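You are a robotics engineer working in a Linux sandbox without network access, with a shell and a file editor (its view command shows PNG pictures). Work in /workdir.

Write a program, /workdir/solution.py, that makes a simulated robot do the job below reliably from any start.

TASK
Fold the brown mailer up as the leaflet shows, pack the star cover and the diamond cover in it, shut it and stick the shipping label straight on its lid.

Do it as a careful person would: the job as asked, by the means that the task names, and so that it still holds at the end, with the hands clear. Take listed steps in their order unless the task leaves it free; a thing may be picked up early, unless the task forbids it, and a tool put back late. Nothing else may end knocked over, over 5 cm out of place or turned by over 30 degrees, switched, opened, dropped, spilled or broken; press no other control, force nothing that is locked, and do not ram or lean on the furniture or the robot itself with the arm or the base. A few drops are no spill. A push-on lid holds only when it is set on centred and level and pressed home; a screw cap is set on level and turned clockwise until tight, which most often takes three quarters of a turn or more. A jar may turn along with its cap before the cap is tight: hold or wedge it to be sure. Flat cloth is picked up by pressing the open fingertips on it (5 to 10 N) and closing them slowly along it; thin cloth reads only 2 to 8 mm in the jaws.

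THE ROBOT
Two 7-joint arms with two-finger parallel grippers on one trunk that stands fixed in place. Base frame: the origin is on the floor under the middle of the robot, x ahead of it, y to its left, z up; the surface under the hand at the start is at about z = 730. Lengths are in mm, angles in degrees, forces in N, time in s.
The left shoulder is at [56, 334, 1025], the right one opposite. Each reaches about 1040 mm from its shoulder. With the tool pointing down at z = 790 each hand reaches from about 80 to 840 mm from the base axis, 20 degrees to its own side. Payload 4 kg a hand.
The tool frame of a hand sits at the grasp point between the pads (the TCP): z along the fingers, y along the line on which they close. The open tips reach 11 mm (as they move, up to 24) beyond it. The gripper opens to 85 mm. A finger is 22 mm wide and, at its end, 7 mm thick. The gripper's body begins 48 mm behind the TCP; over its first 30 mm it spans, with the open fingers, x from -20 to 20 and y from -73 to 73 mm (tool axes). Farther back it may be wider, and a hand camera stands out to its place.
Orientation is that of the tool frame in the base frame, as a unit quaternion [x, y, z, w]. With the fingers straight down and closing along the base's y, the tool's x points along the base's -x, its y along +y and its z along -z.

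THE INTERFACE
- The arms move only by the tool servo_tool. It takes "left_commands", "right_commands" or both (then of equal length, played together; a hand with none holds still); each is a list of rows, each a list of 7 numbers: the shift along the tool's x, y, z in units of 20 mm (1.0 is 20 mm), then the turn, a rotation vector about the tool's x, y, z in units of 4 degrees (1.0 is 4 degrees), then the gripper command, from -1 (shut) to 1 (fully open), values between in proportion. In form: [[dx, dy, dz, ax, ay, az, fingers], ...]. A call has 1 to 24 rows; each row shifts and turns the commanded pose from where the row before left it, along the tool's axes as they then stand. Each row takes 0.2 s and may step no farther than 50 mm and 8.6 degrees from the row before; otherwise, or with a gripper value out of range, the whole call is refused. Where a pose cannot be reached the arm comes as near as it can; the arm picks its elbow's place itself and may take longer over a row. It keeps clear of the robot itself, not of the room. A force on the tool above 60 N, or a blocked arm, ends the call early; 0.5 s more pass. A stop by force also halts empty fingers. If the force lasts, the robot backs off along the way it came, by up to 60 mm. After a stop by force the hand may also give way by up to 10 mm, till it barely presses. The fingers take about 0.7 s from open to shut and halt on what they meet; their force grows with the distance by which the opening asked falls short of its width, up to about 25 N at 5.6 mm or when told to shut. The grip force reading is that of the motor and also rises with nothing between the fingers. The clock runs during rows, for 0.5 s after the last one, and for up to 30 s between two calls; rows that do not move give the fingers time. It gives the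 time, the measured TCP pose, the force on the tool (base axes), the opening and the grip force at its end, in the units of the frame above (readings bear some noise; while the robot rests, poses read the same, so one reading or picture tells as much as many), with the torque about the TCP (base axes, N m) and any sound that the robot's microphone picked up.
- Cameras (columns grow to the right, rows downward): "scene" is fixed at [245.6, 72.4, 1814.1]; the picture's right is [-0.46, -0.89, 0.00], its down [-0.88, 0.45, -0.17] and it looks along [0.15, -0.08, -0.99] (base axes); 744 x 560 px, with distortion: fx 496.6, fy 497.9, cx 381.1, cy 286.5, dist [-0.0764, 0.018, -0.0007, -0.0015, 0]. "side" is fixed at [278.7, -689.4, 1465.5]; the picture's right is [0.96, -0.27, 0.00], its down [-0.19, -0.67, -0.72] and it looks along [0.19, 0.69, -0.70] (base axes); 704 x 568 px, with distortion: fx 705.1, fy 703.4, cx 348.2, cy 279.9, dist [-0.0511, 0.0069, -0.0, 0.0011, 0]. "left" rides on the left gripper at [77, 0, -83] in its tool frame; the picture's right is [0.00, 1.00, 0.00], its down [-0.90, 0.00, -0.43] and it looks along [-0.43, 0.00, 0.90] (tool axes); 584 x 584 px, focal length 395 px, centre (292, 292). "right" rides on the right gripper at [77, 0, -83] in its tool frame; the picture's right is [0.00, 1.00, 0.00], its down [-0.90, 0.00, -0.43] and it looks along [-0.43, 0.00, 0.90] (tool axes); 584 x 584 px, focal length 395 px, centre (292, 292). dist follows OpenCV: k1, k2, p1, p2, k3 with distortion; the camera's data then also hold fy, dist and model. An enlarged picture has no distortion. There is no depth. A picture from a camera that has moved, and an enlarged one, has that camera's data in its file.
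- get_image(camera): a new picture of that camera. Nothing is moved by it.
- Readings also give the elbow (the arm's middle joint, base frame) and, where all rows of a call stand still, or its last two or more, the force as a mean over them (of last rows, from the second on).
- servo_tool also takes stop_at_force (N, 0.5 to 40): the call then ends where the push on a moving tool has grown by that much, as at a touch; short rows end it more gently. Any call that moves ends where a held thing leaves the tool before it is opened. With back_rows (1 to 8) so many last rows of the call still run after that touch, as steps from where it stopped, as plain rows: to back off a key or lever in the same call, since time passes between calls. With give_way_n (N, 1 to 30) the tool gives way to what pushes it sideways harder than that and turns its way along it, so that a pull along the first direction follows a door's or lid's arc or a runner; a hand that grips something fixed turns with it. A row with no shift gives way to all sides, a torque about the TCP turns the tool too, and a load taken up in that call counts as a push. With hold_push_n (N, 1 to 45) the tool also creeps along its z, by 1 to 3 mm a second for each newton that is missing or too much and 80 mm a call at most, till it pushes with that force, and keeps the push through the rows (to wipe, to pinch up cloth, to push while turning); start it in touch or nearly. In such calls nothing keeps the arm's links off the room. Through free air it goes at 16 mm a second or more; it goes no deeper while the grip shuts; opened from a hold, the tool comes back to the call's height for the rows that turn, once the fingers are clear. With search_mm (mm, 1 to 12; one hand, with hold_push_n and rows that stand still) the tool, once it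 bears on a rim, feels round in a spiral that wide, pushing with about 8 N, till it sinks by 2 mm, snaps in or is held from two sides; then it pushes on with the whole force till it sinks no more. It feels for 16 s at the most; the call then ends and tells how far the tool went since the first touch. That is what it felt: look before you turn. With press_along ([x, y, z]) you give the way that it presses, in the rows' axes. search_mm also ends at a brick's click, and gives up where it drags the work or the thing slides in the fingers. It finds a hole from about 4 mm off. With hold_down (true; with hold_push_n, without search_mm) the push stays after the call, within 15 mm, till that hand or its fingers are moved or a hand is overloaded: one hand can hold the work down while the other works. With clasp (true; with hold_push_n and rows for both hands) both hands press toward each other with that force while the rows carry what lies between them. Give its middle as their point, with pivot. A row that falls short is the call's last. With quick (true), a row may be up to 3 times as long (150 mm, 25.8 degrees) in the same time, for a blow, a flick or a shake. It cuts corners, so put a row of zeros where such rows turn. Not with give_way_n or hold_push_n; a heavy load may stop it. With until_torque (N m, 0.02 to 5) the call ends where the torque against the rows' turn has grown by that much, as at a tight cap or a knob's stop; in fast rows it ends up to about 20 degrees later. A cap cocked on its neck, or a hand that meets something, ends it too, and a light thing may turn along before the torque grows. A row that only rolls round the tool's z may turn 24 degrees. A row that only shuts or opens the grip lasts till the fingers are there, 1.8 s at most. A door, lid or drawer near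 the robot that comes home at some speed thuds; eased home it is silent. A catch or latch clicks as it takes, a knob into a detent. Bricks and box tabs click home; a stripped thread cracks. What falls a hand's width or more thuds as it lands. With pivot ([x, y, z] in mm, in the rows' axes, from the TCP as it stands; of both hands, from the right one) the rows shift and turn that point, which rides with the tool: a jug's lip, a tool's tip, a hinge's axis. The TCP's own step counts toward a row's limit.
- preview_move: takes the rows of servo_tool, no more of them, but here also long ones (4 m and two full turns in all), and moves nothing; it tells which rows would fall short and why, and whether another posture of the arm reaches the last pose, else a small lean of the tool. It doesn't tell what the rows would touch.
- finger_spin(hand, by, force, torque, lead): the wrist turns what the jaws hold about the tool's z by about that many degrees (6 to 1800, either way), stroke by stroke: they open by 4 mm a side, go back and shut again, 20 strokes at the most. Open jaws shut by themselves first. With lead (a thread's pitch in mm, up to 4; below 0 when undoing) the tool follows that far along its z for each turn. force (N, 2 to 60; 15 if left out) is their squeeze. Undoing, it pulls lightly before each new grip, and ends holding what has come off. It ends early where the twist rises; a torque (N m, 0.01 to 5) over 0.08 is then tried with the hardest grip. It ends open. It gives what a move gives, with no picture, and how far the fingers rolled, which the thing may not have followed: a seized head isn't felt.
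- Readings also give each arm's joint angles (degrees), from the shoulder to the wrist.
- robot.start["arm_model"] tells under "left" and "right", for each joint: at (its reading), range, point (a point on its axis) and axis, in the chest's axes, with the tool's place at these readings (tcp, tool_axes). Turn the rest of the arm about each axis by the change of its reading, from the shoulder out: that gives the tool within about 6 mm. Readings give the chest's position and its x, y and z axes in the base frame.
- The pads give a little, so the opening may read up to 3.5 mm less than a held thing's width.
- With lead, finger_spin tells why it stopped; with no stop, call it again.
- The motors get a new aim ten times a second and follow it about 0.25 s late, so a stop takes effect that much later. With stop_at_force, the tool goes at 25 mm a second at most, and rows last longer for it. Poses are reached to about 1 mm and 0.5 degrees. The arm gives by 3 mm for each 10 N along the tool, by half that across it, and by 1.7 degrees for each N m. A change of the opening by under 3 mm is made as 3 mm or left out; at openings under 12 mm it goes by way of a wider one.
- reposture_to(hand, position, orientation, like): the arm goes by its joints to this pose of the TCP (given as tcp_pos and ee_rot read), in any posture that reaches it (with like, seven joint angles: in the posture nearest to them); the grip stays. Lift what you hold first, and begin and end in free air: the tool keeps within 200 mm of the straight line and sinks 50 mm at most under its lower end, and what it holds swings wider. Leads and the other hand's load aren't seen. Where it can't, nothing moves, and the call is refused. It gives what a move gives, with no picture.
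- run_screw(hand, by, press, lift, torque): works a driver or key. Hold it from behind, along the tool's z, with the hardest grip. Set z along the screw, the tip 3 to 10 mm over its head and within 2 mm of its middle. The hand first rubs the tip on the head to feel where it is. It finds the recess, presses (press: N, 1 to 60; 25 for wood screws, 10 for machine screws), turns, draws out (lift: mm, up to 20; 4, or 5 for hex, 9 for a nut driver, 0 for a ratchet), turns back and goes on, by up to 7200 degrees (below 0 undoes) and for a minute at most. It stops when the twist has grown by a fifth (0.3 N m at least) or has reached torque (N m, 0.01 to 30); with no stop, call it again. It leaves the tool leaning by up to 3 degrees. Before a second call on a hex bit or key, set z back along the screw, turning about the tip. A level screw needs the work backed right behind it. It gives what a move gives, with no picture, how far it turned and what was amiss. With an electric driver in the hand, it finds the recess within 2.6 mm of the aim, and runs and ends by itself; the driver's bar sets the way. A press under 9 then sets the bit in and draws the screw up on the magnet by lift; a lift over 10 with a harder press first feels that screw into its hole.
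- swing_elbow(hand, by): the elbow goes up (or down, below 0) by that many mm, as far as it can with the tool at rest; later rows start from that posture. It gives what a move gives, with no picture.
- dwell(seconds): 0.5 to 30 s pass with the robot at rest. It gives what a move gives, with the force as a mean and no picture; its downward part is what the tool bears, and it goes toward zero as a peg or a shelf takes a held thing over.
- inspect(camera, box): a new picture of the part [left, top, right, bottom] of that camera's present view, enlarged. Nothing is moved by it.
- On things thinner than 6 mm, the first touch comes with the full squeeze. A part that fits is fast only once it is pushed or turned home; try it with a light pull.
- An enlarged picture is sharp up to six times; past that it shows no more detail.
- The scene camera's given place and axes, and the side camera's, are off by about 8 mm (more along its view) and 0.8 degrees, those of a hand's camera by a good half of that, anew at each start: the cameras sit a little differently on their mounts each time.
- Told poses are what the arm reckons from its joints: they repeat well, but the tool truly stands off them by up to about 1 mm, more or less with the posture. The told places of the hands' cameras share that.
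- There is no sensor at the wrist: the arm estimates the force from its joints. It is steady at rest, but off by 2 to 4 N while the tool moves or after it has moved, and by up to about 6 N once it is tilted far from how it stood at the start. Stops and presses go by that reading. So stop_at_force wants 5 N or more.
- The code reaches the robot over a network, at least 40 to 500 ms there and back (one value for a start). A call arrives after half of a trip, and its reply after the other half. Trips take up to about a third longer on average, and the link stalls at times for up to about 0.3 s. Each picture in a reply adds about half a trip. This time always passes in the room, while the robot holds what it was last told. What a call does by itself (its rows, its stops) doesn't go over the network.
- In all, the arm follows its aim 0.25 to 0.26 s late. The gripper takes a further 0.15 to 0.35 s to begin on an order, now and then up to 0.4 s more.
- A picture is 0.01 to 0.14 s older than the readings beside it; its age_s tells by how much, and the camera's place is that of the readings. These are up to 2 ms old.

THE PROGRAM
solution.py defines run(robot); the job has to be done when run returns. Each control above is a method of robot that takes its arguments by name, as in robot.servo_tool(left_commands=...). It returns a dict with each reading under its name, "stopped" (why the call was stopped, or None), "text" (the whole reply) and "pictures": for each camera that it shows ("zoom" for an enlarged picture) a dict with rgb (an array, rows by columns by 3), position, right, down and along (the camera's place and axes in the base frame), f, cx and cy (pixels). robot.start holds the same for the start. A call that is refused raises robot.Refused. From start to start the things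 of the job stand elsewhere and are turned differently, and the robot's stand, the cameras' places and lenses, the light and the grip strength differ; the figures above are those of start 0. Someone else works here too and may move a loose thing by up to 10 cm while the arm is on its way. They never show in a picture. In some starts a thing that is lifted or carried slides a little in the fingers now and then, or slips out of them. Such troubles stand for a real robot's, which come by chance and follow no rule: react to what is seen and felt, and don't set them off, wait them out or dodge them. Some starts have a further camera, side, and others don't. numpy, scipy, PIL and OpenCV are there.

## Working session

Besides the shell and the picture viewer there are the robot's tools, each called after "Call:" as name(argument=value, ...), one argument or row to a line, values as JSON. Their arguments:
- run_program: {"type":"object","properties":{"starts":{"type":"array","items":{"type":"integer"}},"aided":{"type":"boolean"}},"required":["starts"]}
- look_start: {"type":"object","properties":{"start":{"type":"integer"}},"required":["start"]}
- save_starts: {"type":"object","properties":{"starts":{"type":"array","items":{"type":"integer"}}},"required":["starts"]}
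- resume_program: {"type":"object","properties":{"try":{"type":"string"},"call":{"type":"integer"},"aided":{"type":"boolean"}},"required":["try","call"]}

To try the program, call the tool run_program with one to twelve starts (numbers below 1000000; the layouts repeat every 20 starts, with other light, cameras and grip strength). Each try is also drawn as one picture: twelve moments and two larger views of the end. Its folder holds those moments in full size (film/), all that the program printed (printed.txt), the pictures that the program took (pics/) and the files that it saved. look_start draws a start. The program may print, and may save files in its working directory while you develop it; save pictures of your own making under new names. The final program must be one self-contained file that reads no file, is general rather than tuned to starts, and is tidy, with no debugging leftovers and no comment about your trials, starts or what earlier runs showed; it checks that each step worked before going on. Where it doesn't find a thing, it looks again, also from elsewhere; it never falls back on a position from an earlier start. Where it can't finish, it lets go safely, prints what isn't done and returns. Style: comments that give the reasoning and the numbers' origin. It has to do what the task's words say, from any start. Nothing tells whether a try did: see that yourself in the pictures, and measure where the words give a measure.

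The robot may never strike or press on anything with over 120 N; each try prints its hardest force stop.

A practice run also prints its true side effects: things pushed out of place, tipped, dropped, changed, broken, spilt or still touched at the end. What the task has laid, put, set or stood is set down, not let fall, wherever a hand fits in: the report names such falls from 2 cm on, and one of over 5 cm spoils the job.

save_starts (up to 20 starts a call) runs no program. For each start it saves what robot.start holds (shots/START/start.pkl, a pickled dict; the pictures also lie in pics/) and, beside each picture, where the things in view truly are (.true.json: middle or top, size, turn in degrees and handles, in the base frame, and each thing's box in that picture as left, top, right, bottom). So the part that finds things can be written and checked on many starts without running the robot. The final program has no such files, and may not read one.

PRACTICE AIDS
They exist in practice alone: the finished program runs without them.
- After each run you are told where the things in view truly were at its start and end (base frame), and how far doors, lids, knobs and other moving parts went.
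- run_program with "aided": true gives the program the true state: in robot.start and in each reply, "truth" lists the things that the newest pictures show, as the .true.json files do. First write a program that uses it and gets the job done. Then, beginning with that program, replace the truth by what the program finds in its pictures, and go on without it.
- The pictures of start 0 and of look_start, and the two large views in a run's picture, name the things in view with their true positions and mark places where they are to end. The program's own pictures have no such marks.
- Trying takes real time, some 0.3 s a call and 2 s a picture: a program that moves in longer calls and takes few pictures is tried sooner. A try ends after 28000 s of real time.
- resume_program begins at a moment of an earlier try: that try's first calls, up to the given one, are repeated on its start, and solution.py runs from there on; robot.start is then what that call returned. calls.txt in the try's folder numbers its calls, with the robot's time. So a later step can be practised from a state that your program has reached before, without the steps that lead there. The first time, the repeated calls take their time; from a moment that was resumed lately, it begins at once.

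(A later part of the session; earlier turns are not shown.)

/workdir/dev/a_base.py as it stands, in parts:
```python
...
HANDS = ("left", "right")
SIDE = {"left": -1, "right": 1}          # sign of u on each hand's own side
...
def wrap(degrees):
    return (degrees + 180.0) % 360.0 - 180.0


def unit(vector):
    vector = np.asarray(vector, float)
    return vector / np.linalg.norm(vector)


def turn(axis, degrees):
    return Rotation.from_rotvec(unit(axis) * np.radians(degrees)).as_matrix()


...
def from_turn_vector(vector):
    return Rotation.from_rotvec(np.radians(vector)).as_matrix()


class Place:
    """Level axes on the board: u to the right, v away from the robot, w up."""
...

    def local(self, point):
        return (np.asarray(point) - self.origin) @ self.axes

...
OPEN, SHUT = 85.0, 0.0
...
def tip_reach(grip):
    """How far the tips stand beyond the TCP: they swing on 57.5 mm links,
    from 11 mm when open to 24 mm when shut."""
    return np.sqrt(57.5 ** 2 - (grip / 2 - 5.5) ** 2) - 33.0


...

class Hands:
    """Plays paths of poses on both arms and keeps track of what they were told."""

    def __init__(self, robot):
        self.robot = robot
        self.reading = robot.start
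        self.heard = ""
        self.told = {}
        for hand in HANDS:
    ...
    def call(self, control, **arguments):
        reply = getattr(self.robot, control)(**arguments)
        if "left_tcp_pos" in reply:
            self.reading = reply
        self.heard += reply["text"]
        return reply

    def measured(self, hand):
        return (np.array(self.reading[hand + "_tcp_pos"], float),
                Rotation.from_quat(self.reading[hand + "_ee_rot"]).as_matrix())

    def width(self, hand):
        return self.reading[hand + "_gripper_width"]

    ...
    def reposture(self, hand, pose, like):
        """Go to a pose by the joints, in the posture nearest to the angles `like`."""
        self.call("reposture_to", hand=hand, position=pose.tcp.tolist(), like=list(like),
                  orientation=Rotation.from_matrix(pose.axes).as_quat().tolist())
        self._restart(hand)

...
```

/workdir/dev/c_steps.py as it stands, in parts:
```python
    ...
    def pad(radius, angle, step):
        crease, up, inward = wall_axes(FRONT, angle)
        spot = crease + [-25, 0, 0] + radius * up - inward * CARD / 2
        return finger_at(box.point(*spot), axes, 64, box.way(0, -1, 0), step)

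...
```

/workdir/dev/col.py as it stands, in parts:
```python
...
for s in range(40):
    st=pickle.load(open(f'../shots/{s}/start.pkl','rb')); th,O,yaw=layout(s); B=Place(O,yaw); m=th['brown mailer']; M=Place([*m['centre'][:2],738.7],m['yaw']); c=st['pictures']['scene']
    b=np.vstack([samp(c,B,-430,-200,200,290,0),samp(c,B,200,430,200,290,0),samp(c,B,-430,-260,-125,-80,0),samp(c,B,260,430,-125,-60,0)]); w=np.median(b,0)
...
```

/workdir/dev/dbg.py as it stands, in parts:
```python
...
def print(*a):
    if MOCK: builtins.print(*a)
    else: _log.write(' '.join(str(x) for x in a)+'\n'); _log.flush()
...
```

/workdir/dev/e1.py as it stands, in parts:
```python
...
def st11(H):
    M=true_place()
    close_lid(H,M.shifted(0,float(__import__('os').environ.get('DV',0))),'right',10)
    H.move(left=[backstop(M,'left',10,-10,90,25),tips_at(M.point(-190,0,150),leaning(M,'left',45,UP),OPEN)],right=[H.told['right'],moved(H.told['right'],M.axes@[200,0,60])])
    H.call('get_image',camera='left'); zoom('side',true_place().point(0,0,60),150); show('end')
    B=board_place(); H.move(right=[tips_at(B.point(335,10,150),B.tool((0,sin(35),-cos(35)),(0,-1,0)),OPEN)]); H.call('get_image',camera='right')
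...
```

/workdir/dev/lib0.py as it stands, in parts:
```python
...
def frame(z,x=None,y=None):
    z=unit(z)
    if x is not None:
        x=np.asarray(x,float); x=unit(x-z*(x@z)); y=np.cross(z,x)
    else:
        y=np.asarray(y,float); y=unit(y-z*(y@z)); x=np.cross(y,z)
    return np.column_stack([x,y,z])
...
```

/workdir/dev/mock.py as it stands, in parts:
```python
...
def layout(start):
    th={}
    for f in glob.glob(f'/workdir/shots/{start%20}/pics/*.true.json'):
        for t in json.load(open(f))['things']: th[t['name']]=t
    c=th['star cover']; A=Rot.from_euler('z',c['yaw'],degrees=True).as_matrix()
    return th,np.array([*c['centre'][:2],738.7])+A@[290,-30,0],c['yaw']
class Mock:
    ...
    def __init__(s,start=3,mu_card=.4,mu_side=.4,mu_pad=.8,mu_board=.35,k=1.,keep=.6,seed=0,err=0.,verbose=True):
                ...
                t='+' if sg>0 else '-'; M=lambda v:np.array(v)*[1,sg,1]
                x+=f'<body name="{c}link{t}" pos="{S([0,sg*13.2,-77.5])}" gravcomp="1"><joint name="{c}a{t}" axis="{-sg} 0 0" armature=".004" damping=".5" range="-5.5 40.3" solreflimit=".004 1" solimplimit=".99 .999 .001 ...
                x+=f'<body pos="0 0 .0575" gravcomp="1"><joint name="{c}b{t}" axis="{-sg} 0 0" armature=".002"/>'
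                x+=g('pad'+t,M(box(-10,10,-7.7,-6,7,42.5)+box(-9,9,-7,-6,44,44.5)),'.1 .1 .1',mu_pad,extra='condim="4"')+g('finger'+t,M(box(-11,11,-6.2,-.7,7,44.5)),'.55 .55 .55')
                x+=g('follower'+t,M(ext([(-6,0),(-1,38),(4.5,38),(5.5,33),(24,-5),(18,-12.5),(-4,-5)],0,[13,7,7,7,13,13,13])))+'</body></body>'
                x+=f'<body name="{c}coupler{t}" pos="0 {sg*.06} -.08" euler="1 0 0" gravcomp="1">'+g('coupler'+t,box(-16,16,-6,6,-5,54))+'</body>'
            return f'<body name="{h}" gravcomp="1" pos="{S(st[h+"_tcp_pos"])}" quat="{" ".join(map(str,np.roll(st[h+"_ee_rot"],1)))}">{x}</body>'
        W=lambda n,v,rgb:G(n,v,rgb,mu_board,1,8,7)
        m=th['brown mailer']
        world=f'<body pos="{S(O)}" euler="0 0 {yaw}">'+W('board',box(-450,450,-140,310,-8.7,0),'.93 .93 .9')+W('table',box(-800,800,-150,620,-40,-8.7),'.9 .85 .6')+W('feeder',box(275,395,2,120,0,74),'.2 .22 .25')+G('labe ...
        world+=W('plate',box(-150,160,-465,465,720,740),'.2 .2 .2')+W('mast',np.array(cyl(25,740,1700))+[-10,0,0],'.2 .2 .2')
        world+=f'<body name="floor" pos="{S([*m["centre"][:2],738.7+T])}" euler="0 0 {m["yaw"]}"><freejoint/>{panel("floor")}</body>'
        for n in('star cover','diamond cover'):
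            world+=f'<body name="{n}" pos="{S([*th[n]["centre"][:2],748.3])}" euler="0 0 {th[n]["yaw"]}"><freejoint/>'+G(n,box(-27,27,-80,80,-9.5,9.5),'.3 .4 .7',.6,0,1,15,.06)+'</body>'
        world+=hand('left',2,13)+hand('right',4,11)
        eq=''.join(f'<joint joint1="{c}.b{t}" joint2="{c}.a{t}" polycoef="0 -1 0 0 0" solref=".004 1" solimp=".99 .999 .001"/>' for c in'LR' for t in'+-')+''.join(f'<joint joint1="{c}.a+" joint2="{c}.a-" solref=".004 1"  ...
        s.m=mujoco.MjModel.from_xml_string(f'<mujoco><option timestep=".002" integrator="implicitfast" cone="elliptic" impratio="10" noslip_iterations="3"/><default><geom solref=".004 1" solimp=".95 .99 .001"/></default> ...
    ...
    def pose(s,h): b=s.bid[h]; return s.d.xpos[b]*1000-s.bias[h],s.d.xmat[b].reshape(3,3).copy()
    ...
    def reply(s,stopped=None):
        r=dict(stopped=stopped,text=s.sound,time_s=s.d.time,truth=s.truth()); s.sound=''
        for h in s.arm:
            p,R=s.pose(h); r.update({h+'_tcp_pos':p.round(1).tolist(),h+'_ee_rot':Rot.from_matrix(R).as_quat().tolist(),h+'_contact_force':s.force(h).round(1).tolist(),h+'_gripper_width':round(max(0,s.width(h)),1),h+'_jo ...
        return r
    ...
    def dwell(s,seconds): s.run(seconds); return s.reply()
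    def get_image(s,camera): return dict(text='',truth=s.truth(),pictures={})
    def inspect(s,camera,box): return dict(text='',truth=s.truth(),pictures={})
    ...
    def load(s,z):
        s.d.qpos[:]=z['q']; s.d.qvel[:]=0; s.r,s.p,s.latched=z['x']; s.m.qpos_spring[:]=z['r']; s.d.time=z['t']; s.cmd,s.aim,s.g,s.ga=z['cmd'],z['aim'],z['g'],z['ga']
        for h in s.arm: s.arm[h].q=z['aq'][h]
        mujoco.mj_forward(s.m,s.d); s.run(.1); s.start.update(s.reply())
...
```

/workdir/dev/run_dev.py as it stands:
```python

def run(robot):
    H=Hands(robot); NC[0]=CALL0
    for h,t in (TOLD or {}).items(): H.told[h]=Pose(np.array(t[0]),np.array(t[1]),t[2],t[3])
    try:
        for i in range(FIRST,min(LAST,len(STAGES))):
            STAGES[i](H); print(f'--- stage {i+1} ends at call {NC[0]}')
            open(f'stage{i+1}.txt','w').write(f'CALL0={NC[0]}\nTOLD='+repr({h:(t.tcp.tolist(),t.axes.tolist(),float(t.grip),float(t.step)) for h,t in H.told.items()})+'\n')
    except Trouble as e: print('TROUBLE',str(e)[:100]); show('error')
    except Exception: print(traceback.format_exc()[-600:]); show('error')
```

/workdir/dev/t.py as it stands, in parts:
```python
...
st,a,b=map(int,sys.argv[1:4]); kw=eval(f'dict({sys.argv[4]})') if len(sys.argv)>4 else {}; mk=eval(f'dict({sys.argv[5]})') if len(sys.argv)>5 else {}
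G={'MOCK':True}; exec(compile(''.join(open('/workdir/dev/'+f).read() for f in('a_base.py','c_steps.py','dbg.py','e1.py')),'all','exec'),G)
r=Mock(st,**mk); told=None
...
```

```bash
cd /workdir/dev; mkdir -p old; cp a_base.py c_steps.py dbg.py e1.py t.py run_dev.py mock.py old/; cat > b_model.py <<'E'


# ---------------------------------------------------------------- the things
# Sizes are in mm and were measured in enlarged pictures. A "solid" is a convex
# body, given by its corners.

BOARD_TOP = 738.7                        # the table at about 730, and the 9 mm work board
BOARD_U, BOARD_V = 450.0, 225.0          # half sizes, as for all that follows
COVER_U, COVER_V, COVER_HEIGHT = 27.0, 80.0, 19.0
LABEL_U, LABEL_V = 50.0, 46.0
FEEDER_HEIGHT = 75.0

CARD = 3.0                               # thickness of the mailer's corrugated card
HALF_U, HALF_V = 103.3, 57.4             # its floor, crease to crease; v points to the lid
WALL, LID = 63.0, 111.5
FRONT, BACK = -1, 1
END_NAME = {FRONT: "front", BACK: "back"}

Panel = namedtuple("Panel", "parent hinge axis solid")


def slab(outline, low, high):
    return np.array([(u, v, w) for w in (low, high) for u, v in outline], float)


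def symmetric(half):
    return half + [(-u, v) for u, v in half]


def cuboid(half_u, half_v, low, high):
    return slab(symmetric([(half_u, -half_v), (half_u, half_v)]), low, high)


def cut_panels():
    """The flat blank. Each panel folds up about its hinge and comes after its parent."""
    panels = {}

    def add(name, parent, hinge, axis, outline):
        panels[name] = Panel(parent, np.array([*hinge, CARD / 2]), (*axis, 0), slab(outline, 0, CARD))

    add("floor", None, (0, 0), (1, 0), symmetric([(HALF_U, -HALF_V), (HALF_U, HALF_V)]))
    for end, name in END_NAME.items():
        add(name + " wall", "floor", (0, end * HALF_V), (end, 0),
            symmetric([(100, end * HALF_V), (100, end * (HALF_V + WALL))]))
    add("lid", "back wall", (0, 120.4), (1, 0), symmetric([(92, 120.4), (92, 231.9)]))
    add("flap", "lid", (0, 231.9), (1, 0),
        symmetric([(87.5, 231.9), (87.5, 267.6), (86, 274.5), (81.6, 281.2), (73.4, 286.4), (66.5, 287.8)]))
    ear = [(100, 60.4), (148, 60.4), (152.3, 64.8), (152.3, 102.2), (128, 116.1), (100, 117.9)]
    wing = [(92, 122.4), (101, 123.6), (109, 127.3), (119.5, 134.8), (132.3, 149.1),
            (145.8, 169.6), (145.8, 205.4), (92, 225.3)]
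    for hand, side in SIDE.items():
        for end, name in END_NAME.items():
            add(f"{hand} {name} ear", name + " wall", (side * 100, 0), (0, -side),
                [(side * u, end * v) for u, v in ear])
        add(hand + " wing", "lid", (side * 92, 0), (0, -side), [(side * u, v) for u, v in wing])
        parent = "floor"
        for name, near, far in (("outer wall", (HALF_U, 58.5), (166.3, 58.5)),
                                ("wall top", (166.3, 54.5), (173.1, 54.3)),
                                ("inner wall", (173.1, 54.3), (233.3, 51.5))):
            add(f"{hand} {name}", parent, (side * near[0], 0), (0, -side),
                [(side * u, end * v) for u, v in (near, far) for end in END_NAME])
            parent = f"{hand} {name}"
    return panels


PANELS = cut_panels()


def mailer_solids(place, folds):
    """All panels in the base frame; `folds` gives each crease's angle, 0 being flat."""
    frames, solids = {None: (place.axes, place.origin)}, []
    for name, panel in PANELS.items():
        axes, origin = frames[panel.parent]
        if folds[name]:
            fold = turn(panel.axis, folds[name])
            axes, origin = axes @ fold, origin + axes @ (panel.hinge - fold @ panel.hinge)
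        frames[name] = axes, origin
        solids.append(origin + panel.solid @ axes.T)
    return solids
E
cat > b_vision.py <<'E'


# ---------------------------------------------------------------- seeing
# Things are told apart by log colour ratios, taken against the white board,
# which shade and colour cast leave alone. In redness, log(R/G), the card has
# +0.16, the table and sunlit board up to +0.05 and the covers' blue under -0.2.
# In yellowness, log(G/B), the table has +0.2. A "field" is a picture that is
# positive on a thing, negative beside it and NaN where that cannot be told.

CARD_REDNESS, BLUE_REDNESS, TABLE_YELLOWNESS = 0.09, -0.08, 0.11
DARK = np.log(0.5)                       # grippers and feeder, against the board's brightness
CELL = 4.0                               # mm a cell in the plan views that are searched

# How far the cameras' given places (mm) and axes (degrees) may be off.
MOUNT_SPREAD = {"scene": [8, 8, 12, 0.8, 0.8, 0.8], "left": [4, 4, 6, 0.5, 0.5, 0.5],
                "right": [4, 4, 6, 0.5, 0.5, 0.5]}

Fit = namedtuple("Fit", "values doubt agreement")


def sample(image, pixels):
    """Values of a picture at an (n, m, 2) array of pixels, NaN outside it."""
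    return cv2.remap(image, pixels.astype(np.float32), None, cv2.INTER_LINEAR,
                     borderMode=cv2.BORDER_CONSTANT, borderValue=(np.nan,) * 4)


def robot_balls(reading):
    """Balls (centre, radius) that enclose both arms and their fingers."""
    for hand in HANDS:
        tcp, axes = tool_pose(reading, hand)
        grip = min(reading[hand + "_gripper_width"], OPEN)
        elbow, wrist = reading[hand + "_elbow"], tcp - 300 * axes[:, 2]
        limbs = [([56, -SIDE[hand] * 334, 1025], elbow, 65), (elbow, wrist, 60),
                 (wrist, tcp - 160 * axes[:, 2], 55)]
        limbs += [(tcp + axes @ [0, side * (grip / 2 + 5), tip_reach(grip) - 6],
                   tcp + axes @ [0, side * (grip / 2 + 14), -25], 16) for side in (-1, 1)]
        for begin, end, radius in limbs:
            for centre in np.linspace(begin, end, 10):
                yield centre, radius


class View:
    """One picture with its camera. `mount` is the shared correction of that camera's pose."""

    def __init__(self, camera, reply, reading, mount):
        picture = reply["pictures"].get("zoom") or reply["pictures"][camera]
        self.camera, self.mount = camera, mount
        self.carrier = tool_pose(reading, camera)[1] if camera in HANDS else np.eye(3)
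        self.position = np.array(picture["position"], float)
        self.axes = np.column_stack([picture[name] for name in ("right", "down", "along")])
        self.focal = np.array([picture["f"], picture.get("fy", picture["f"])])
        self.centre = np.array([picture["cx"], picture["cy"]]) - 0.5
        rgb = np.ascontiguousarray(picture["rgb"])
        if picture.get("dist") is not None:
            matrix = np.column_stack([np.diag([*self.focal, 0])[:, :2], [*self.centre, 1]])
            rgb = cv2.undistort(rgb, matrix, np.array(picture["dist"], float))
        # The offset of 8 keeps the grain in dark parts from looking like colour.
        red, green, blue = np.log(cv2.GaussianBlur(rgb.astype(np.float32), (0, 0), 1.0) + 8).transpose(2, 0, 1)
        self.colours = np.dstack([red - green, green - blue, green])
        self.robot = np.zeros(red.shape, np.uint8)
        for centre, radius in robot_balls(reading):
            pixel, depth = self.project(centre)
            if depth > 1.5 * radius:
                cv2.circle(self.robot, tuple(map(int, pixel)), int(self.focal[0] * radius / depth), 1, -1)

    def project(self, points, nudge=0.0):
        """Pixels and depths of points in the base frame."""
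        shift, swing = (self.mount + nudge).reshape(2, 3) @ self.carrier.T
        seen = (points - self.position - shift) @ (from_turn_vector(swing) @ self.axes)
        return self.centre + self.focal * seen[..., :2] / np.maximum(seen[..., 2:], 10.0), seen[..., 2]

    def plan(self, image, grid):
        """The picture as seen from above, on a grid of points."""
        pixels, depth = self.project(grid)
        return sample(image, np.where(depth[..., None] > 10, pixels, -9))

    def _field(self, values, unknown):
        unknown = cv2.dilate(self.robot | unknown, np.ones((5, 5), np.uint8))
        return np.where(unknown > 0, np.nan, values).astype(np.float32)

    def card(self):
        redness, _, brightness = self.colours.transpose(2, 0, 1)
        return self._field(redness - CARD_REDNESS,
                           (redness < BLUE_REDNESS) | (brightness < DARK) & (redness < CARD_REDNESS / 2))

    def board(self):
        redness, yellowness, brightness = self.colours.transpose(2, 0, 1)
        return self._field(TABLE_YELLOWNESS - yellowness, (abs(redness) > CARD_REDNESS) | (brightness < DARK))

    def blue(self):
        return self._field(BLUE_REDNESS - self.colours[..., 0], self.colours[..., 2] < 2 * DARK)

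    def bright(self):
        return self._field(self.colours[..., 2] - DARK / 2, False)


def plan_grid(middle, half_x, half_y):
    """Level points round a middle; rows run along y and columns along x."""
    x, y = np.meshgrid(np.arange(-half_x, half_x + 1, CELL), np.arange(-half_y, half_y + 1, CELL))
    return middle + np.dstack([x, y, 0 * x])


def silhouette(view, solids):
    """The solids' mask in a view, and for each solid the corners on its outline."""
    mask, outlines = np.zeros(view.robot.shape, np.uint8), []
    for solid in solids:
        pixels = view.project(solid)[0].astype(np.float32)
        outlines.append(cv2.convexHull(pixels, returnPoints=False)[:, 0])
        cv2.fillConvexPoly(mask, np.int32(np.round(16 * pixels[outlines[-1]])), 1, shift=4)
    return mask.astype(np.float32), outlines


def search(view, field, shape, grid, yaws, rim=0):
    """The place on a grid where a shape covers most of a field, and that share of the shape.

    `rim` cells round the shape count the other way, so that it has to end where the field does.
    """
    evidence = np.nan_to_num(np.sign(view.plan(field, grid)))
    middle = grid.mean(axis=(0, 1))
    extent = np.linalg.norm(np.vstack(shape(Place(middle, 0))) - middle, axis=1).max()
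    half = int(1.3 * extent / CELL) + rim
    evidence = np.pad(evidence, half)
    patch = plan_grid(middle, half * CELL, half * CELL)
    found = []
    for yaw in yaws:
        inside = np.nan_to_num(view.plan(silhouette(view, shape(Place(middle, yaw)))[0], patch))
        template = 2 * inside - cv2.dilate(inside, np.ones((2 * rim + 1,) * 2, np.uint8))
        _, score, _, (column, row) = cv2.minMaxLoc(cv2.matchTemplate(evidence, template, cv2.TM_CCORR))
        found.append((Place(grid[row, column], yaw), score / max(inside.sum(), 1.0)))
    return max(found, key=lambda pair: pair[1])


def outline_points(view, solids, spacing=5.0):
    """Points along the solids' common outline, as weights of the corners, with outward normals."""
    mask, outlines = silhouette(view, solids)
    corners = np.vstack(solids)
    pixels, depth = view.project(corners)
    blends, normals, first = [np.zeros((0, len(corners)))], [np.zeros((0, 2))], 0
    for solid, outline in zip(solids, outlines):
        for a, b in zip(first + outline, first + np.roll(outline, -1)):
            run = pixels[b] - pixels[a]
            count = int(np.hypot(*run) * min(depth[a], depth[b]) / view.focal[0] / spacing)
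            if count > 0 and min(depth[a], depth[b]) > 25:
                blend = np.zeros((count, len(corners)))
                blend[:, b] = (np.arange(count) + 0.5) / count
                blend[:, a] = 1 - blend[:, b]
                blends.append(blend)
                normals.append(np.tile(unit([run[1], -run[0]]), (count, 1)))
        first += len(solid)
    blend, normal = np.vstack(blends), np.vstack(normals)
    if not len(blend):
        return blend, normal
    beyond = view.project(blend @ corners)[0][:, None] + normal[:, None] * np.array([[2.0], [5.0]])
    free = (sample(mask, beyond) < 0.5).all(axis=1)
    return blend[free], normal[free]


def edge_offsets(field, pixels, normal, reach):
    """Pixels from each point along its normal to the nearest edge of a field.

    NaN means that the point is hidden, infinity that there is no edge within reach.
    """
    steps = np.arange(-reach, reach + 1.0)
    profile = sample(field, pixels[:, None] + normal[:, None] * steps[:, None])
    inner, outer = profile[:, :-1], profile[:, 1:]
    edges = np.where((inner > 0) & (outer <= 0), steps[:-1] + inner / np.maximum(inner - outer, 1e-6), np.inf)
    nearest = edges[np.arange(len(edges)), abs(edges).argmin(axis=1)]
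    return np.where(np.isnan(profile[:, reach - 2:reach + 3]).any(axis=1), np.nan, nearest)


def fit_outline(shape, start, spread, fields, calibrate=False, widths=(12, 9, 6, 4, 3, 2, 1.5, 1.5)):
    """Fit the values of shape(values) so that its outline lies on the edges of (view, field) pairs.

    Robust least squares whose tolerance narrows through `widths` (mm); `spread`
    says how far each value may be from its start. With `calibrate`, the
    cameras' mounts are fitted too. `agreement` is the share of the visible
    outline that ends within 2.5 mm of an edge.
    """
    count = len(start)
    mounts = {view.camera: view.mount for view, _ in fields if calibrate}
    column = {camera: count + 6 * index for index, camera in enumerate(mounts)}
    values = np.concatenate([start, *mounts.values()]).astype(float)
    expected = np.concatenate([start, np.zeros(6 * len(mounts))])
    firmness = np.concatenate([spread, *(MOUNT_SPREAD[camera] for camera in mounts)]) ** -2.0
    for width in widths:
        solids = shape(values[:count])
        corners = np.vstack(solids)
        nudged = [np.vstack(shape(values[:count] + 0.1 * step)) for step in np.eye(count)]
        matrix, pull, misses = np.diag(firmness), firmness * (expected - values), [[np.inf]]
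        for view, field in fields:
            blend, normal = outline_points(view, solids)
            if not len(blend):
                continue
            pixels, depth = view.project(blend @ corners)
            scale = depth / view.focal[0]
            miss = scale * edge_offsets(field, pixels, normal, int(3 * width / np.median(scale)) + 2)
            misses.append(miss[~np.isnan(miss)])
            shifted = {index: view.project(blend @ other)[0] for index, other in enumerate(nudged)}
            if calibrate:
                for index, step in enumerate(np.eye(6)):
                    shifted[column[view.camera] + index] = view.project(blend @ corners, 0.1 * step)[0]
            slopes = np.zeros((len(miss), len(values)))
            for index, other in shifted.items():
                slopes[:, index] = scale * ((other - pixels) * normal).sum(axis=1) / 0.1
            slopes, miss = slopes[np.isfinite(miss)], miss[np.isfinite(miss)]
            weighted = slopes.T / (width * (1 + (miss / width) ** 2)) ** 2
            matrix, pull = matrix + weighted @ slopes, pull + weighted @ miss
        values += np.linalg.solve(matrix, pull)
        for camera, mount in mounts.items():
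            mount[:] = values[column[camera]:][:6]
    doubt = np.sqrt(np.diag(np.linalg.inv(matrix)))
    return Fit(values[:count], doubt[:count], np.mean(abs(np.concatenate(misses)) < 2.5))


def fit_flat(solid, guess, fields, **options):
    """Fit x, y and yaw of a rigid thing; None unless its outline is clearly seen."""
    def place(values):
        return Place([*values[:2], guess.origin[2]], values[2])

    fit = fit_outline(lambda values: [place(values).put(solid)], [*guess.origin[:2], guess.yaw],
                      [20, 20, 10], fields, **options)
    return place(fit.values) if fit.agreement > 0.4 and max(fit.doubt) < 1.5 else None


class Eyes:
    """Takes pictures and keeps what is known of each camera: its mount and its white."""

    def __init__(self, hands):
        self.hands = hands
        self.mounts = {camera: np.zeros(6) for camera in MOUNT_SPREAD}
        self.whites = {}
        self.overview = None
        # Until the board is found, it is taken to fill most of the hands' common reach.
        self.ground = plan_grid([520, 0, BOARD_TOP], 220, 400)

    def _view(self, camera, reply):
        view = View(camera, reply, self.hands.reading, self.mounts[camera])
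        if camera not in self.whites:
            # The board is brighter than what lies on it, and less coloured than the table.
            seen = view.plan(np.where(view.robot[..., None] > 0, np.nan, view.colours), self.ground)
            seen = seen[~np.isnan(seen[..., 0])]
            if len(seen) < 500:
                seen = view.colours.reshape(-1, 3)
            seen = seen[seen[:, 2] >= np.median(seen[:, 2])]
            self.whites[camera] = np.median(seen[seen[:, 1] <= np.percentile(seen[:, 1], 60)], axis=0)
        view.colours -= self.whites[camera]
        return view

    def look(self, camera):
        view = self._view(camera, self.hands.call("get_image", camera=camera))
        if camera == "scene":
            self.overview = view
        return view

    def zoom(self, points, margin):
        """The scene camera's enlarged picture of some points and a margin (mm) round them."""
        pixels, depth = self.overview.project(np.asarray(points))
        margin *= self.overview.focal[0] / depth.mean()
        size = np.array(self.overview.robot.shape[::-1])
        low = np.clip(pixels.min(axis=0) - margin, 0, size - 40)
        high = np.clip(pixels.max(axis=0) + margin, low + 40, size)
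        return self._view("scene", self.hands.call("inspect", camera="scene", box=[*map(int, low), *map(int, high)]))
E
python3 - <<'E'
s=open('a_base.py').read()
s=s.replace('''    def local(self, point):''','''    def put(self, solid):
        return self.origin + solid @ self.axes.T

    def local(self, point):''')
s=s.replace('''class Hands:''','''def tool_pose(reading, hand):
    return (np.array(reading[hand + "_tcp_pos"], float),
            Rotation.from_quat(reading[hand + "_ee_rot"]).as_matrix())


class Hands:''')
s=s.replace('''        return (np.array(self.reading[hand + "_tcp_pos"], float),
                Rotation.from_quat(self.reading[hand + "_ee_rot"]).as_matrix())''','''        return tool_pose(self.reading, hand)''')
open('a_base.py','w').write(s)
E
cat > v1.py <<'E'
import pickle,time; from mock import layout
exec(''.join(open(f).read() for f in('a_base.py','b_model.py','b_vision.py')))
np.set_printoptions(precision=1,suppress=True,linewidth=200)
class R:
    def __init__(s,st): s.start=st
    def get_image(s,camera): return dict(s.start,text='')
for s in range(40):
    st=pickle.load(open(f'../shots/{s}/start.pkl','rb')); th,O,yaw=layout(s); B=Place(O,yaw).shifted(0,85); m=th['brown mailer']; M=Place([*m['centre'][:2],738.7],m['yaw'])
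    t=time.time(); E=Eyes(Hands(R(st))); v=E.look('scene'); grid=plan_grid([540,0,BOARD_TOP],420,700); BS=cuboid(BOARD_U,BOARD_V,-9,0)
    f=dict.fromkeys(PANELS,0.)
    b,sb=search(v,v.board(),lambda p:[p.put(BS)],grid,np.arange(-120,-59,3),5); b2=fit_flat(BS,b,[(v,v.board())])
    p,sp=search(v,v.card(),lambda p:mailer_solids(p,f),plan_grid(b.origin,260,460),np.arange(0,360,5),3)
    t1=time.time()-t; vs=[v,E.look('left'),E.look('right')]
    F=fit_outline(lambda x:mailer_solids(Place([*x[:2],BOARD_TOP],x[2]),f),[*p.origin[:2],p.yaw],[20,20,10],[(v,v.card())])
    P=Place([*F.values[:2],BOARD_TOP],F.values[2])
    G=fit_outline(lambda x:mailer_solids(Place([*x[:2],BOARD_TOP],x[2]),f),F.values,[30,30,10],[(w,w.card()) for w in vs],True,(20,16,12,9,6,4,3,2,1.5,1.5))
    print(s,f'{sb:.2f} {sp:.2f}',B.local(b.origin)[:2],(b2.local(P.origin)-B.local(M.origin))[:2] if b2 else None,f'{wrap(P.yaw-(b2 or b).yaw-M.yaw+B.yaw):.1f} ag {F.agreement:.2f} cal',G.values[:2]-M.origin[:2],f'{G.agreement:.2f} {t1:.1f}s {time.time()-t:.1f}s')
E
python3 v1.py
```

```text
0 0.51 1.12 [ 0. -5.] [-4.2  6.5] 0.2 ag 0.92 cal [ 2.2 -1.1] 0.96 0.7s 0.8s
1 0.54 1.05 [ 4. 12.] [-4.  -5.8] 0.1 ag 0.67 cal [-4.2 -0.5] 0.95 0.6s 0.8s
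2 0.46 1.11 [-7.  6.] [1.5 0.3] -0.0 ag 0.96 cal [1.1 3.1] 0.95 0.6s 0.8s
3 0.34 1.06 [-10.  -4.] [3.7 1.9] -0.1 ag 0.77 cal [ 0.8 -0.2] 0.94 0.6s 0.8s
4 0.42 0.84 [-3.9  1. ] [ 2.5 -2.2] 0.1 ag 0.93 cal [2.4 0.2] 0.94 0.6s 0.8s
5 0.46 1.16 [ 5. -9.] [-4.1  4.6] 0.5 ag 0.78 cal [-4.8 -2.9] 0.95 0.6s 0.8s
6 0.52 1.00 [10.  8.] [9.4 1.6] -0.1 ag 0.49 cal [-0.6  0.3] 0.94 0.6s 0.8s
7 0.52 0.72 [15. -4.] [-7.6  2. ] -0.6 ag 0.64 cal [4.8 3.1] 0.95 0.7s 0.8s
8 0.46 1.09 [-13. -11.] [0.5 3.9] -0.0 ag 0.96 cal [-1.7 -0.4] 0.96 0.6s 0.8s
9 0.40 1.04 [-26.   2.] [2.  1.6] 0.4 ag 0.63 cal [-0.4  1.8] 0.92 0.6s 0.8s
10 0.40 1.04 [-5.  1.] [ 5.8 -0.7] -0.0 ag 0.88 cal [0.2 0.6] 0.95 0.7s 0.8s
11 0.43 1.13 [-8. 16.] [-6.7 -5.6] -0.1 ag 0.64 cal [0.4 1.3] 0.95 0.6s 0.8s
12 0.49 1.10 [2. 8.] [-6.  -0.4] 0.5 ag 0.68 cal [2.8 4. ] 0.96 0.6s 0.8s
13 0.39 1.13 [-8.7 18.1] [-0.3 -0.9] 0.3 ag 0.94 cal [4.4 3.6] 0.95 0.7s 0.8s
14 0.37 1.04 [-17.   -0.8] [9.6 5.8] -0.8 ag 0.22 cal [ 1.2 -0.8] 0.95 0.7s 0.8s
15 0.46 0.69 [-5.  4.] [ 4.5 -5.4] -0.1 ag 0.79 cal [-2.3 -3.5] 0.95 0.6s 0.8s
16 0.54 0.65 [18. -1.] [-4.9  1.6] -0.3 ag 0.78 cal [0.8 5.6] 0.94 0.6s 0.8s
17 0.48 1.05 [17. -4.] [-1.4  1.2] -0.1 ag 0.97 cal [-2.7  0.2] 0.94 0.6s 0.8s
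18 0.48 1.11 [-1.  1.] [-7.7 -2.7] -0.2 ag 0.59 cal [-0.1 -0.2] 0.94 0.6s 0.8s
19 0.47 1.10 [-7. 17.] [ 2.7 -2.1] -0.1 ag 0.94 cal [0.5 2.1] 0.96 0.7s 0.8s
20 0.44 1.05 [-4.  7.] [9.  4.9] -0.0 ag 0.52 cal [-3.4 -4.7] 0.95 0.6s 0.8s
21 0.39 0.93 [ 20. -32.] [-2.5  5.6] 0.0 ag 0.56 cal [-2.4 -2.1] 0.92 0.6s 0.8s
22 0.41 1.10 [-7.  6.] None -0.8 ag 0.93 cal [ 1.7 -0. ] 0.95 0.6s 0.8s
23 0.34 1.05 [ 6. 16.] [ 5.2 -7.2] -0.5 ag 0.60 cal [-0.9 -1.6] 0.93 0.6s 0.8s
24 0.44 0.80 [20.1 -2.6] [-5.4 -1.1] -0.1 ag 0.95 cal [-4.3  3.5] 0.94 0.6s 0.8s
25 0.46 1.15 [5. 3.] [ 3.5 -0.9] 0.5 ag 0.81 cal [-0.3  0.8] 0.95 0.6s 0.8s
26 0.35 0.77 [-18.   0.] [ 2.  -0.8] -0.4 ag 0.86 cal [-0.3  4.1] 0.94 0.6s 0.8s
27 0.49 0.80 [-5. -8.] [0.4 2. ] -0.1 ag 0.96 cal [ 1.2 -2.1] 0.95 0.7s 0.8s
28 0.42 1.07 [  3. -11.] [-1.   6.6] -0.0 ag 0.62 cal [ 0.9 -3.5] 0.94 0.6s 0.8s
29 0.37 1.07 [  6. -26.] [1.2 0. ] -0.1 ag 0.92 cal [-0.9  1.4] 0.94 0.6s 0.8s
30 0.43 1.11 [ 3. -3.] [ 7.  -0.7] -0.2 ag 0.89 cal [-4.1 -0.3] 0.94 0.7s 0.8s
31 0.34 1.03 [-20.  20.] [-0.2 -4.4] 0.2 ag 0.78 cal [0.7 1.9] 0.95 0.7s 0.8s
32 0.46 0.66 [22. -8.] [-5.9  4.2] -0.4 ag 0.49 cal [-2.4  3.3] 0.96 0.6s 0.8s
33 0.45 0.75 [3.2 9.9] [ 4.4 -1.9] 0.1 ag 0.92 cal [-1.5 -2.5] 0.95 0.6s 0.8s
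34 0.36 0.98 [-8.9  7.1] [2.8 1.8] -0.1 ag 0.92 cal [-3.9  1.1] 0.94 0.6s 0.8s
35 0.40 1.08 [-1. -8.] [4.5 2. ] -0.3 ag 0.75 cal [-2.9 -4.6] 0.95 0.6s 0.8s
36 0.55 0.73 [30.  7.] [-2.9  0.4] -0.2 ag 0.97 cal [-2.1 -6.4] 0.94 0.6s 0.7s
37 0.54 0.73 [ 1. -0.] [ 4.1 -1.9] 0.2 ag 0.91 cal [-2.1  1.2] 0.94 0.6s 0.7s
38 0.41 1.08 [ -5. -23.] [0.3 3.8] -0.3 ag 0.93 cal [3.8 3.9] 0.97 0.6s 0.7s
39 0.44 0.64 [9. 9.] [-9.6 -6. ] -0.3 ag 0.68 cal [2.6 1.7] 0.95 0.6s 0.7s
```

```bash
cd /workdir/dev && ls -la && cat a_base.py
```

```text
total 3368
drwxr-xr-x 3 agent agent    4096 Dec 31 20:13 .
drwxr-xr-x 8 agent agent    4096 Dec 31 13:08 ..
-rw-r--r-- 1 agent agent    8484 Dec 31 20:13 a_base.py
-rw-r--r-- 1 agent agent    3457 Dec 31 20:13 b_model.py
-rw-r--r-- 1 agent agent   13574 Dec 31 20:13 b_vision.py
-rw-r--r-- 1 agent agent 3277402 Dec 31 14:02 blank.png
-rw-r--r-- 1 agent agent   19780 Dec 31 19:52 c_steps.py
-rw-r--r-- 1 agent agent    1938 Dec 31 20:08 col.py
-rw-r--r-- 1 agent agent    2881 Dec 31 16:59 dbg.py
-rw-r--r-- 1 agent agent    5182 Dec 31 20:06 e1.py
-rwxr-xr-x 1 agent agent     312 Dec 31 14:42 go.sh
-rwxr-xr-x 1 agent agent     229 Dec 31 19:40 gx.sh
-rw-r--r-- 1 agent agent    1201 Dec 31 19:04 ik1.py
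-rw-r--r-- 1 agent agent     768 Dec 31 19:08 ik2.py
-rw-r--r-- 1 agent agent    5602 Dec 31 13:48 lib0.py
-rwxr-xr-x 1 agent agent     260 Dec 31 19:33 log.sh
-rwxr-xr-x 1 agent agent      93 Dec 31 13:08 mk.sh
-rw-r--r-- 1 agent agent   20632 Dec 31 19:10 mock.py
-rw-r--r-- 1 agent agent     529 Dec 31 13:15 mont.py
drwxr-xr-x 2 agent agent    4096 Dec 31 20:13 old
-rw-r--r-- 1 agent agent     594 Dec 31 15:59 run_dev.py
-rw-r--r-- 1 agent agent     912 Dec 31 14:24 t.py
-rw-r--r-- 1 agent agent    1521 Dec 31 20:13 v1.py
-rw-r--r-- 1 agent agent    1441 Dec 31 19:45 x1.py
from collections import namedtuple

import cv2
import numpy as np
from scipy.spatial.transform import Rotation

HANDS = ("left", "right")
SIDE = {"left": -1, "right": 1}          # sign of u on each hand's own side
OTHER = {"left": "right", "right": "left"}
UP = np.array([0.0, 0.0, 1.0])


class Trouble(Exception):
    """A step did not work; the message says what was seen or felt."""


# ---------------------------------------------------------------- geometry

def sin(degrees):
    return np.sin(np.radians(degrees))


def cos(degrees):
    return np.cos(np.radians(degrees))


def wrap(degrees):
    return (degrees + 180.0) % 360.0 - 180.0


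def unit(vector):
    vector = np.asarray(vector, float)
    return vector / np.linalg.norm(vector)


def turn(axis, degrees):
    return Rotation.from_rotvec(unit(axis) * np.radians(degrees)).as_matrix()


def turn_vector(matrix):
    return np.degrees(Rotation.from_matrix(matrix).as_rotvec())


def from_turn_vector(vector):
    return Rotation.from_rotvec(np.radians(vector)).as_matrix()


class Place:
    """Level axes on the board: u to the right, v away from the robot, w up."""

    def __init__(self, origin, yaw):
        self.origin = np.array(origin, float)
        self.yaw = wrap(yaw)
        self.axes = turn(UP, yaw)

    def point(self, u, v, w):
        return self.origin + self.axes @ [u, v, w]

    def way(self, u, v, w):
        return self.axes @ unit([u, v, w])

    def put(self, solid):
        return self.origin + solid @ self.axes.T

    def local(self, point):
        return (np.asarray(point) - self.origin) @ self.axes

    def shifted(self, u, v, w=0.0):
        return Place(self.point(u, v, w), self.yaw)

    def tool(self, fingers, camera):
        """Tool axes with the fingers along one direction, the camera toward another."""
        z = self.way(*fingers)
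        y = unit(np.cross(z, self.way(*camera)))
        return np.column_stack([np.cross(y, z), y, z])


# ---------------------------------------------------------------- the hands

FAST, SLOW, CREEP = 40.0, 12.0, 4.0      # mm a row: free air, near things, in touch
OPEN, SHUT = 85.0, 0.0
FINGER_HALF_WIDTH, FINGER_THICKNESS = 11.0, 7.0
DOWN = np.diag([-1.0, 1.0, -1.0])        # fingers down, camera toward the robot

Pose = namedtuple("Pose", "tcp axes grip step")


def tip_reach(grip):
    """How far the tips stand beyond the TCP: they swing on 57.5 mm links,
    from 11 mm when open to 24 mm when shut."""
    return np.sqrt(57.5 ** 2 - (grip / 2 - 5.5) ** 2) - 33.0


def tips_at(point, axes, grip, step=FAST, across=(0.0, 0.0)):
    """The pose that puts the spot `across` (tool x, y) of the tips' plane on a point."""
    return Pose(point - axes @ [*across, tip_reach(grip)], axes, grip, step)


def moved(pose, shift, step=None, grip=None):
    return Pose(pose.tcp + shift, pose.axes, pose.grip if grip is None else grip,
                step or pose.step)


def lean_and_roll(hand, axes):
    """Split tool axes into a lean from the vertical and a roll.

    The wrist's stop lies where the camera points about 37 degrees outward of
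    the robot, so the roll is counted from there and no path turns through it.
    """
    normal = np.cross(-UP, axes[:, 2])
    angle = np.degrees(np.arctan2(np.linalg.norm(normal), -axes[2, 2]))
    lean = normal * angle / max(np.linalg.norm(normal), 1e-9)
    level = from_turn_vector(lean).T @ axes @ DOWN
    inward = -SIDE[hand] * np.degrees(np.arctan2(level[1, 0], level[0, 0]))
    return np.array([lean[0], lean[1], (inward + 37.0) % 360.0 - 37.0])


def tool_axes(hand, angles):
    return from_turn_vector([*angles[:2], 0.0]) @ turn(UP, -SIDE[hand] * angles[2]) @ DOWN


def tool_pose(reading, hand):
    return (np.array(reading[hand + "_tcp_pos"], float),
            Rotation.from_quat(reading[hand + "_ee_rot"]).as_matrix())


class Hands:
    """Plays paths of poses on both arms and keeps track of what they were told."""

    def __init__(self, robot):
        self.robot = robot
        self.reading = robot.start
        self.heard = ""
        self.told = {}
        for hand in HANDS:
            width = self.width(hand)
            self.told[hand] = Pose(*self.measured(hand), min(width, OPEN) * (width > 12), FAST)

    def call(self, control, **arguments):
        reply = getattr(self.robot, control)(**arguments)
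        if "left_tcp_pos" in reply:
            self.reading = reply
        self.heard += reply["text"]
        return reply

    def measured(self, hand):
        return tool_pose(self.reading, hand)

    def width(self, hand):
        return self.reading[hand + "_gripper_width"]

    def force(self, hand):
        return np.array(self.reading[hand + "_contact_force"], float)

    def _restart(self, hand, grip=None):
        told = self.told[hand]
        self.told[hand] = Pose(*self.measured(hand), told.grip if grip is None else grip, told.step)

    def _divide(self, paths):
        """Cut the paths into rows; both hands reach their n-th poses together."""
        rows, last = [], {hand: self.told[hand] for hand in paths}
        for leg in range(max(map(len, paths.values()))):
            goal = {hand: path[min(leg, len(path) - 1)] for hand, path in paths.items()}
            begin = {hand: lean_and_roll(hand, last[hand].axes) for hand in paths}
            swing = {hand: lean_and_roll(hand, goal[hand].axes) - begin[hand] for hand in paths}
            count = int(np.ceil(max(
                max(np.linalg.norm(goal[hand].tcp - last[hand].tcp) / goal[hand].step,
                    np.linalg.norm(swing[hand]) / 7.0, 1.0) for hand in paths) - 1e-6))
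            for part in np.arange(1, count + 1) / count:
                rows.append((leg, {hand: goal[hand]._replace(
                    tcp=last[hand].tcp + part * (goal[hand].tcp - last[hand].tcp),
                    axes=tool_axes(hand, begin[hand] + part * swing[hand])) for hand in paths}))
            last = goal
        return rows

    def move(self, stop_at_force=None, **paths):
        """Play a list of poses for one hand or both. True if a wanted touch ended it."""
        options = {"stop_at_force": stop_at_force} if stop_at_force else {}
        rows = self._divide(paths)
        while rows:
            batch, rows = rows[:24], rows[24:]
            commands = {}
            for hand in paths:
                poses = [self.told[hand]] + [row[hand] for _, row in batch]
                commands[hand + "_commands"] = [
                    [*map(float, (new.tcp - old.tcp) @ old.axes / 20.0),
                     *map(float, turn_vector(old.axes.T @ new.axes) / 4.0),
                     float(2.0 * new.grip / OPEN - 1.0)] for old, new in zip(poses, poses[1:])]
            reply = self.call("servo_tool", **commands, **options)
            self.told.update(batch[-1][1])
            stopped = reply["stopped"]
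            if not stopped and "out of reach" not in reply["text"]:
                continue
            # After a stop the robot counts its rows from where the hands stand.
            numbers = [int(word) for word in (stopped or "").split()[:5] if word.isdigit()]
            leg, row = batch[min(numbers[0], len(batch)) - 1 if numbers else -1]
            paths = {hand: paths.get(hand, [self.told[hand]]) for hand in HANDS}
            for hand in HANDS:
                self._restart(hand, row.get(hand, self.told[hand]).grip)
            if stopped and "left the tool" in stopped:
                # Card that springs off a finger reads like a lost load: go on.
                paths = {hand: path[min(leg, len(path) - 1):] for hand, path in paths.items()}
                rows = self._divide(paths)
            elif stopped and stop_at_force:
                return True
            else:
                raise Trouble(stopped or "a hand could not reach its pose")
        return False

    def grip(self, hand, opening):
        """Open or shut the fingers where they are and give the width that they reach."""
        self.move(**{hand: [self.told[hand]._replace(grip=opening)] * 2})
        return self.width(hand)

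    def reposture(self, hand, pose, like):
        """Go to a pose by the joints, in the posture nearest to the angles `like`."""
        self.call("reposture_to", hand=hand, position=pose.tcp.tolist(), like=list(like),
                  orientation=Rotation.from_matrix(pose.axes).as_quat().tolist())
        self._restart(hand)

    def wait(self, seconds):
        self.call("dwell", seconds=seconds)
```

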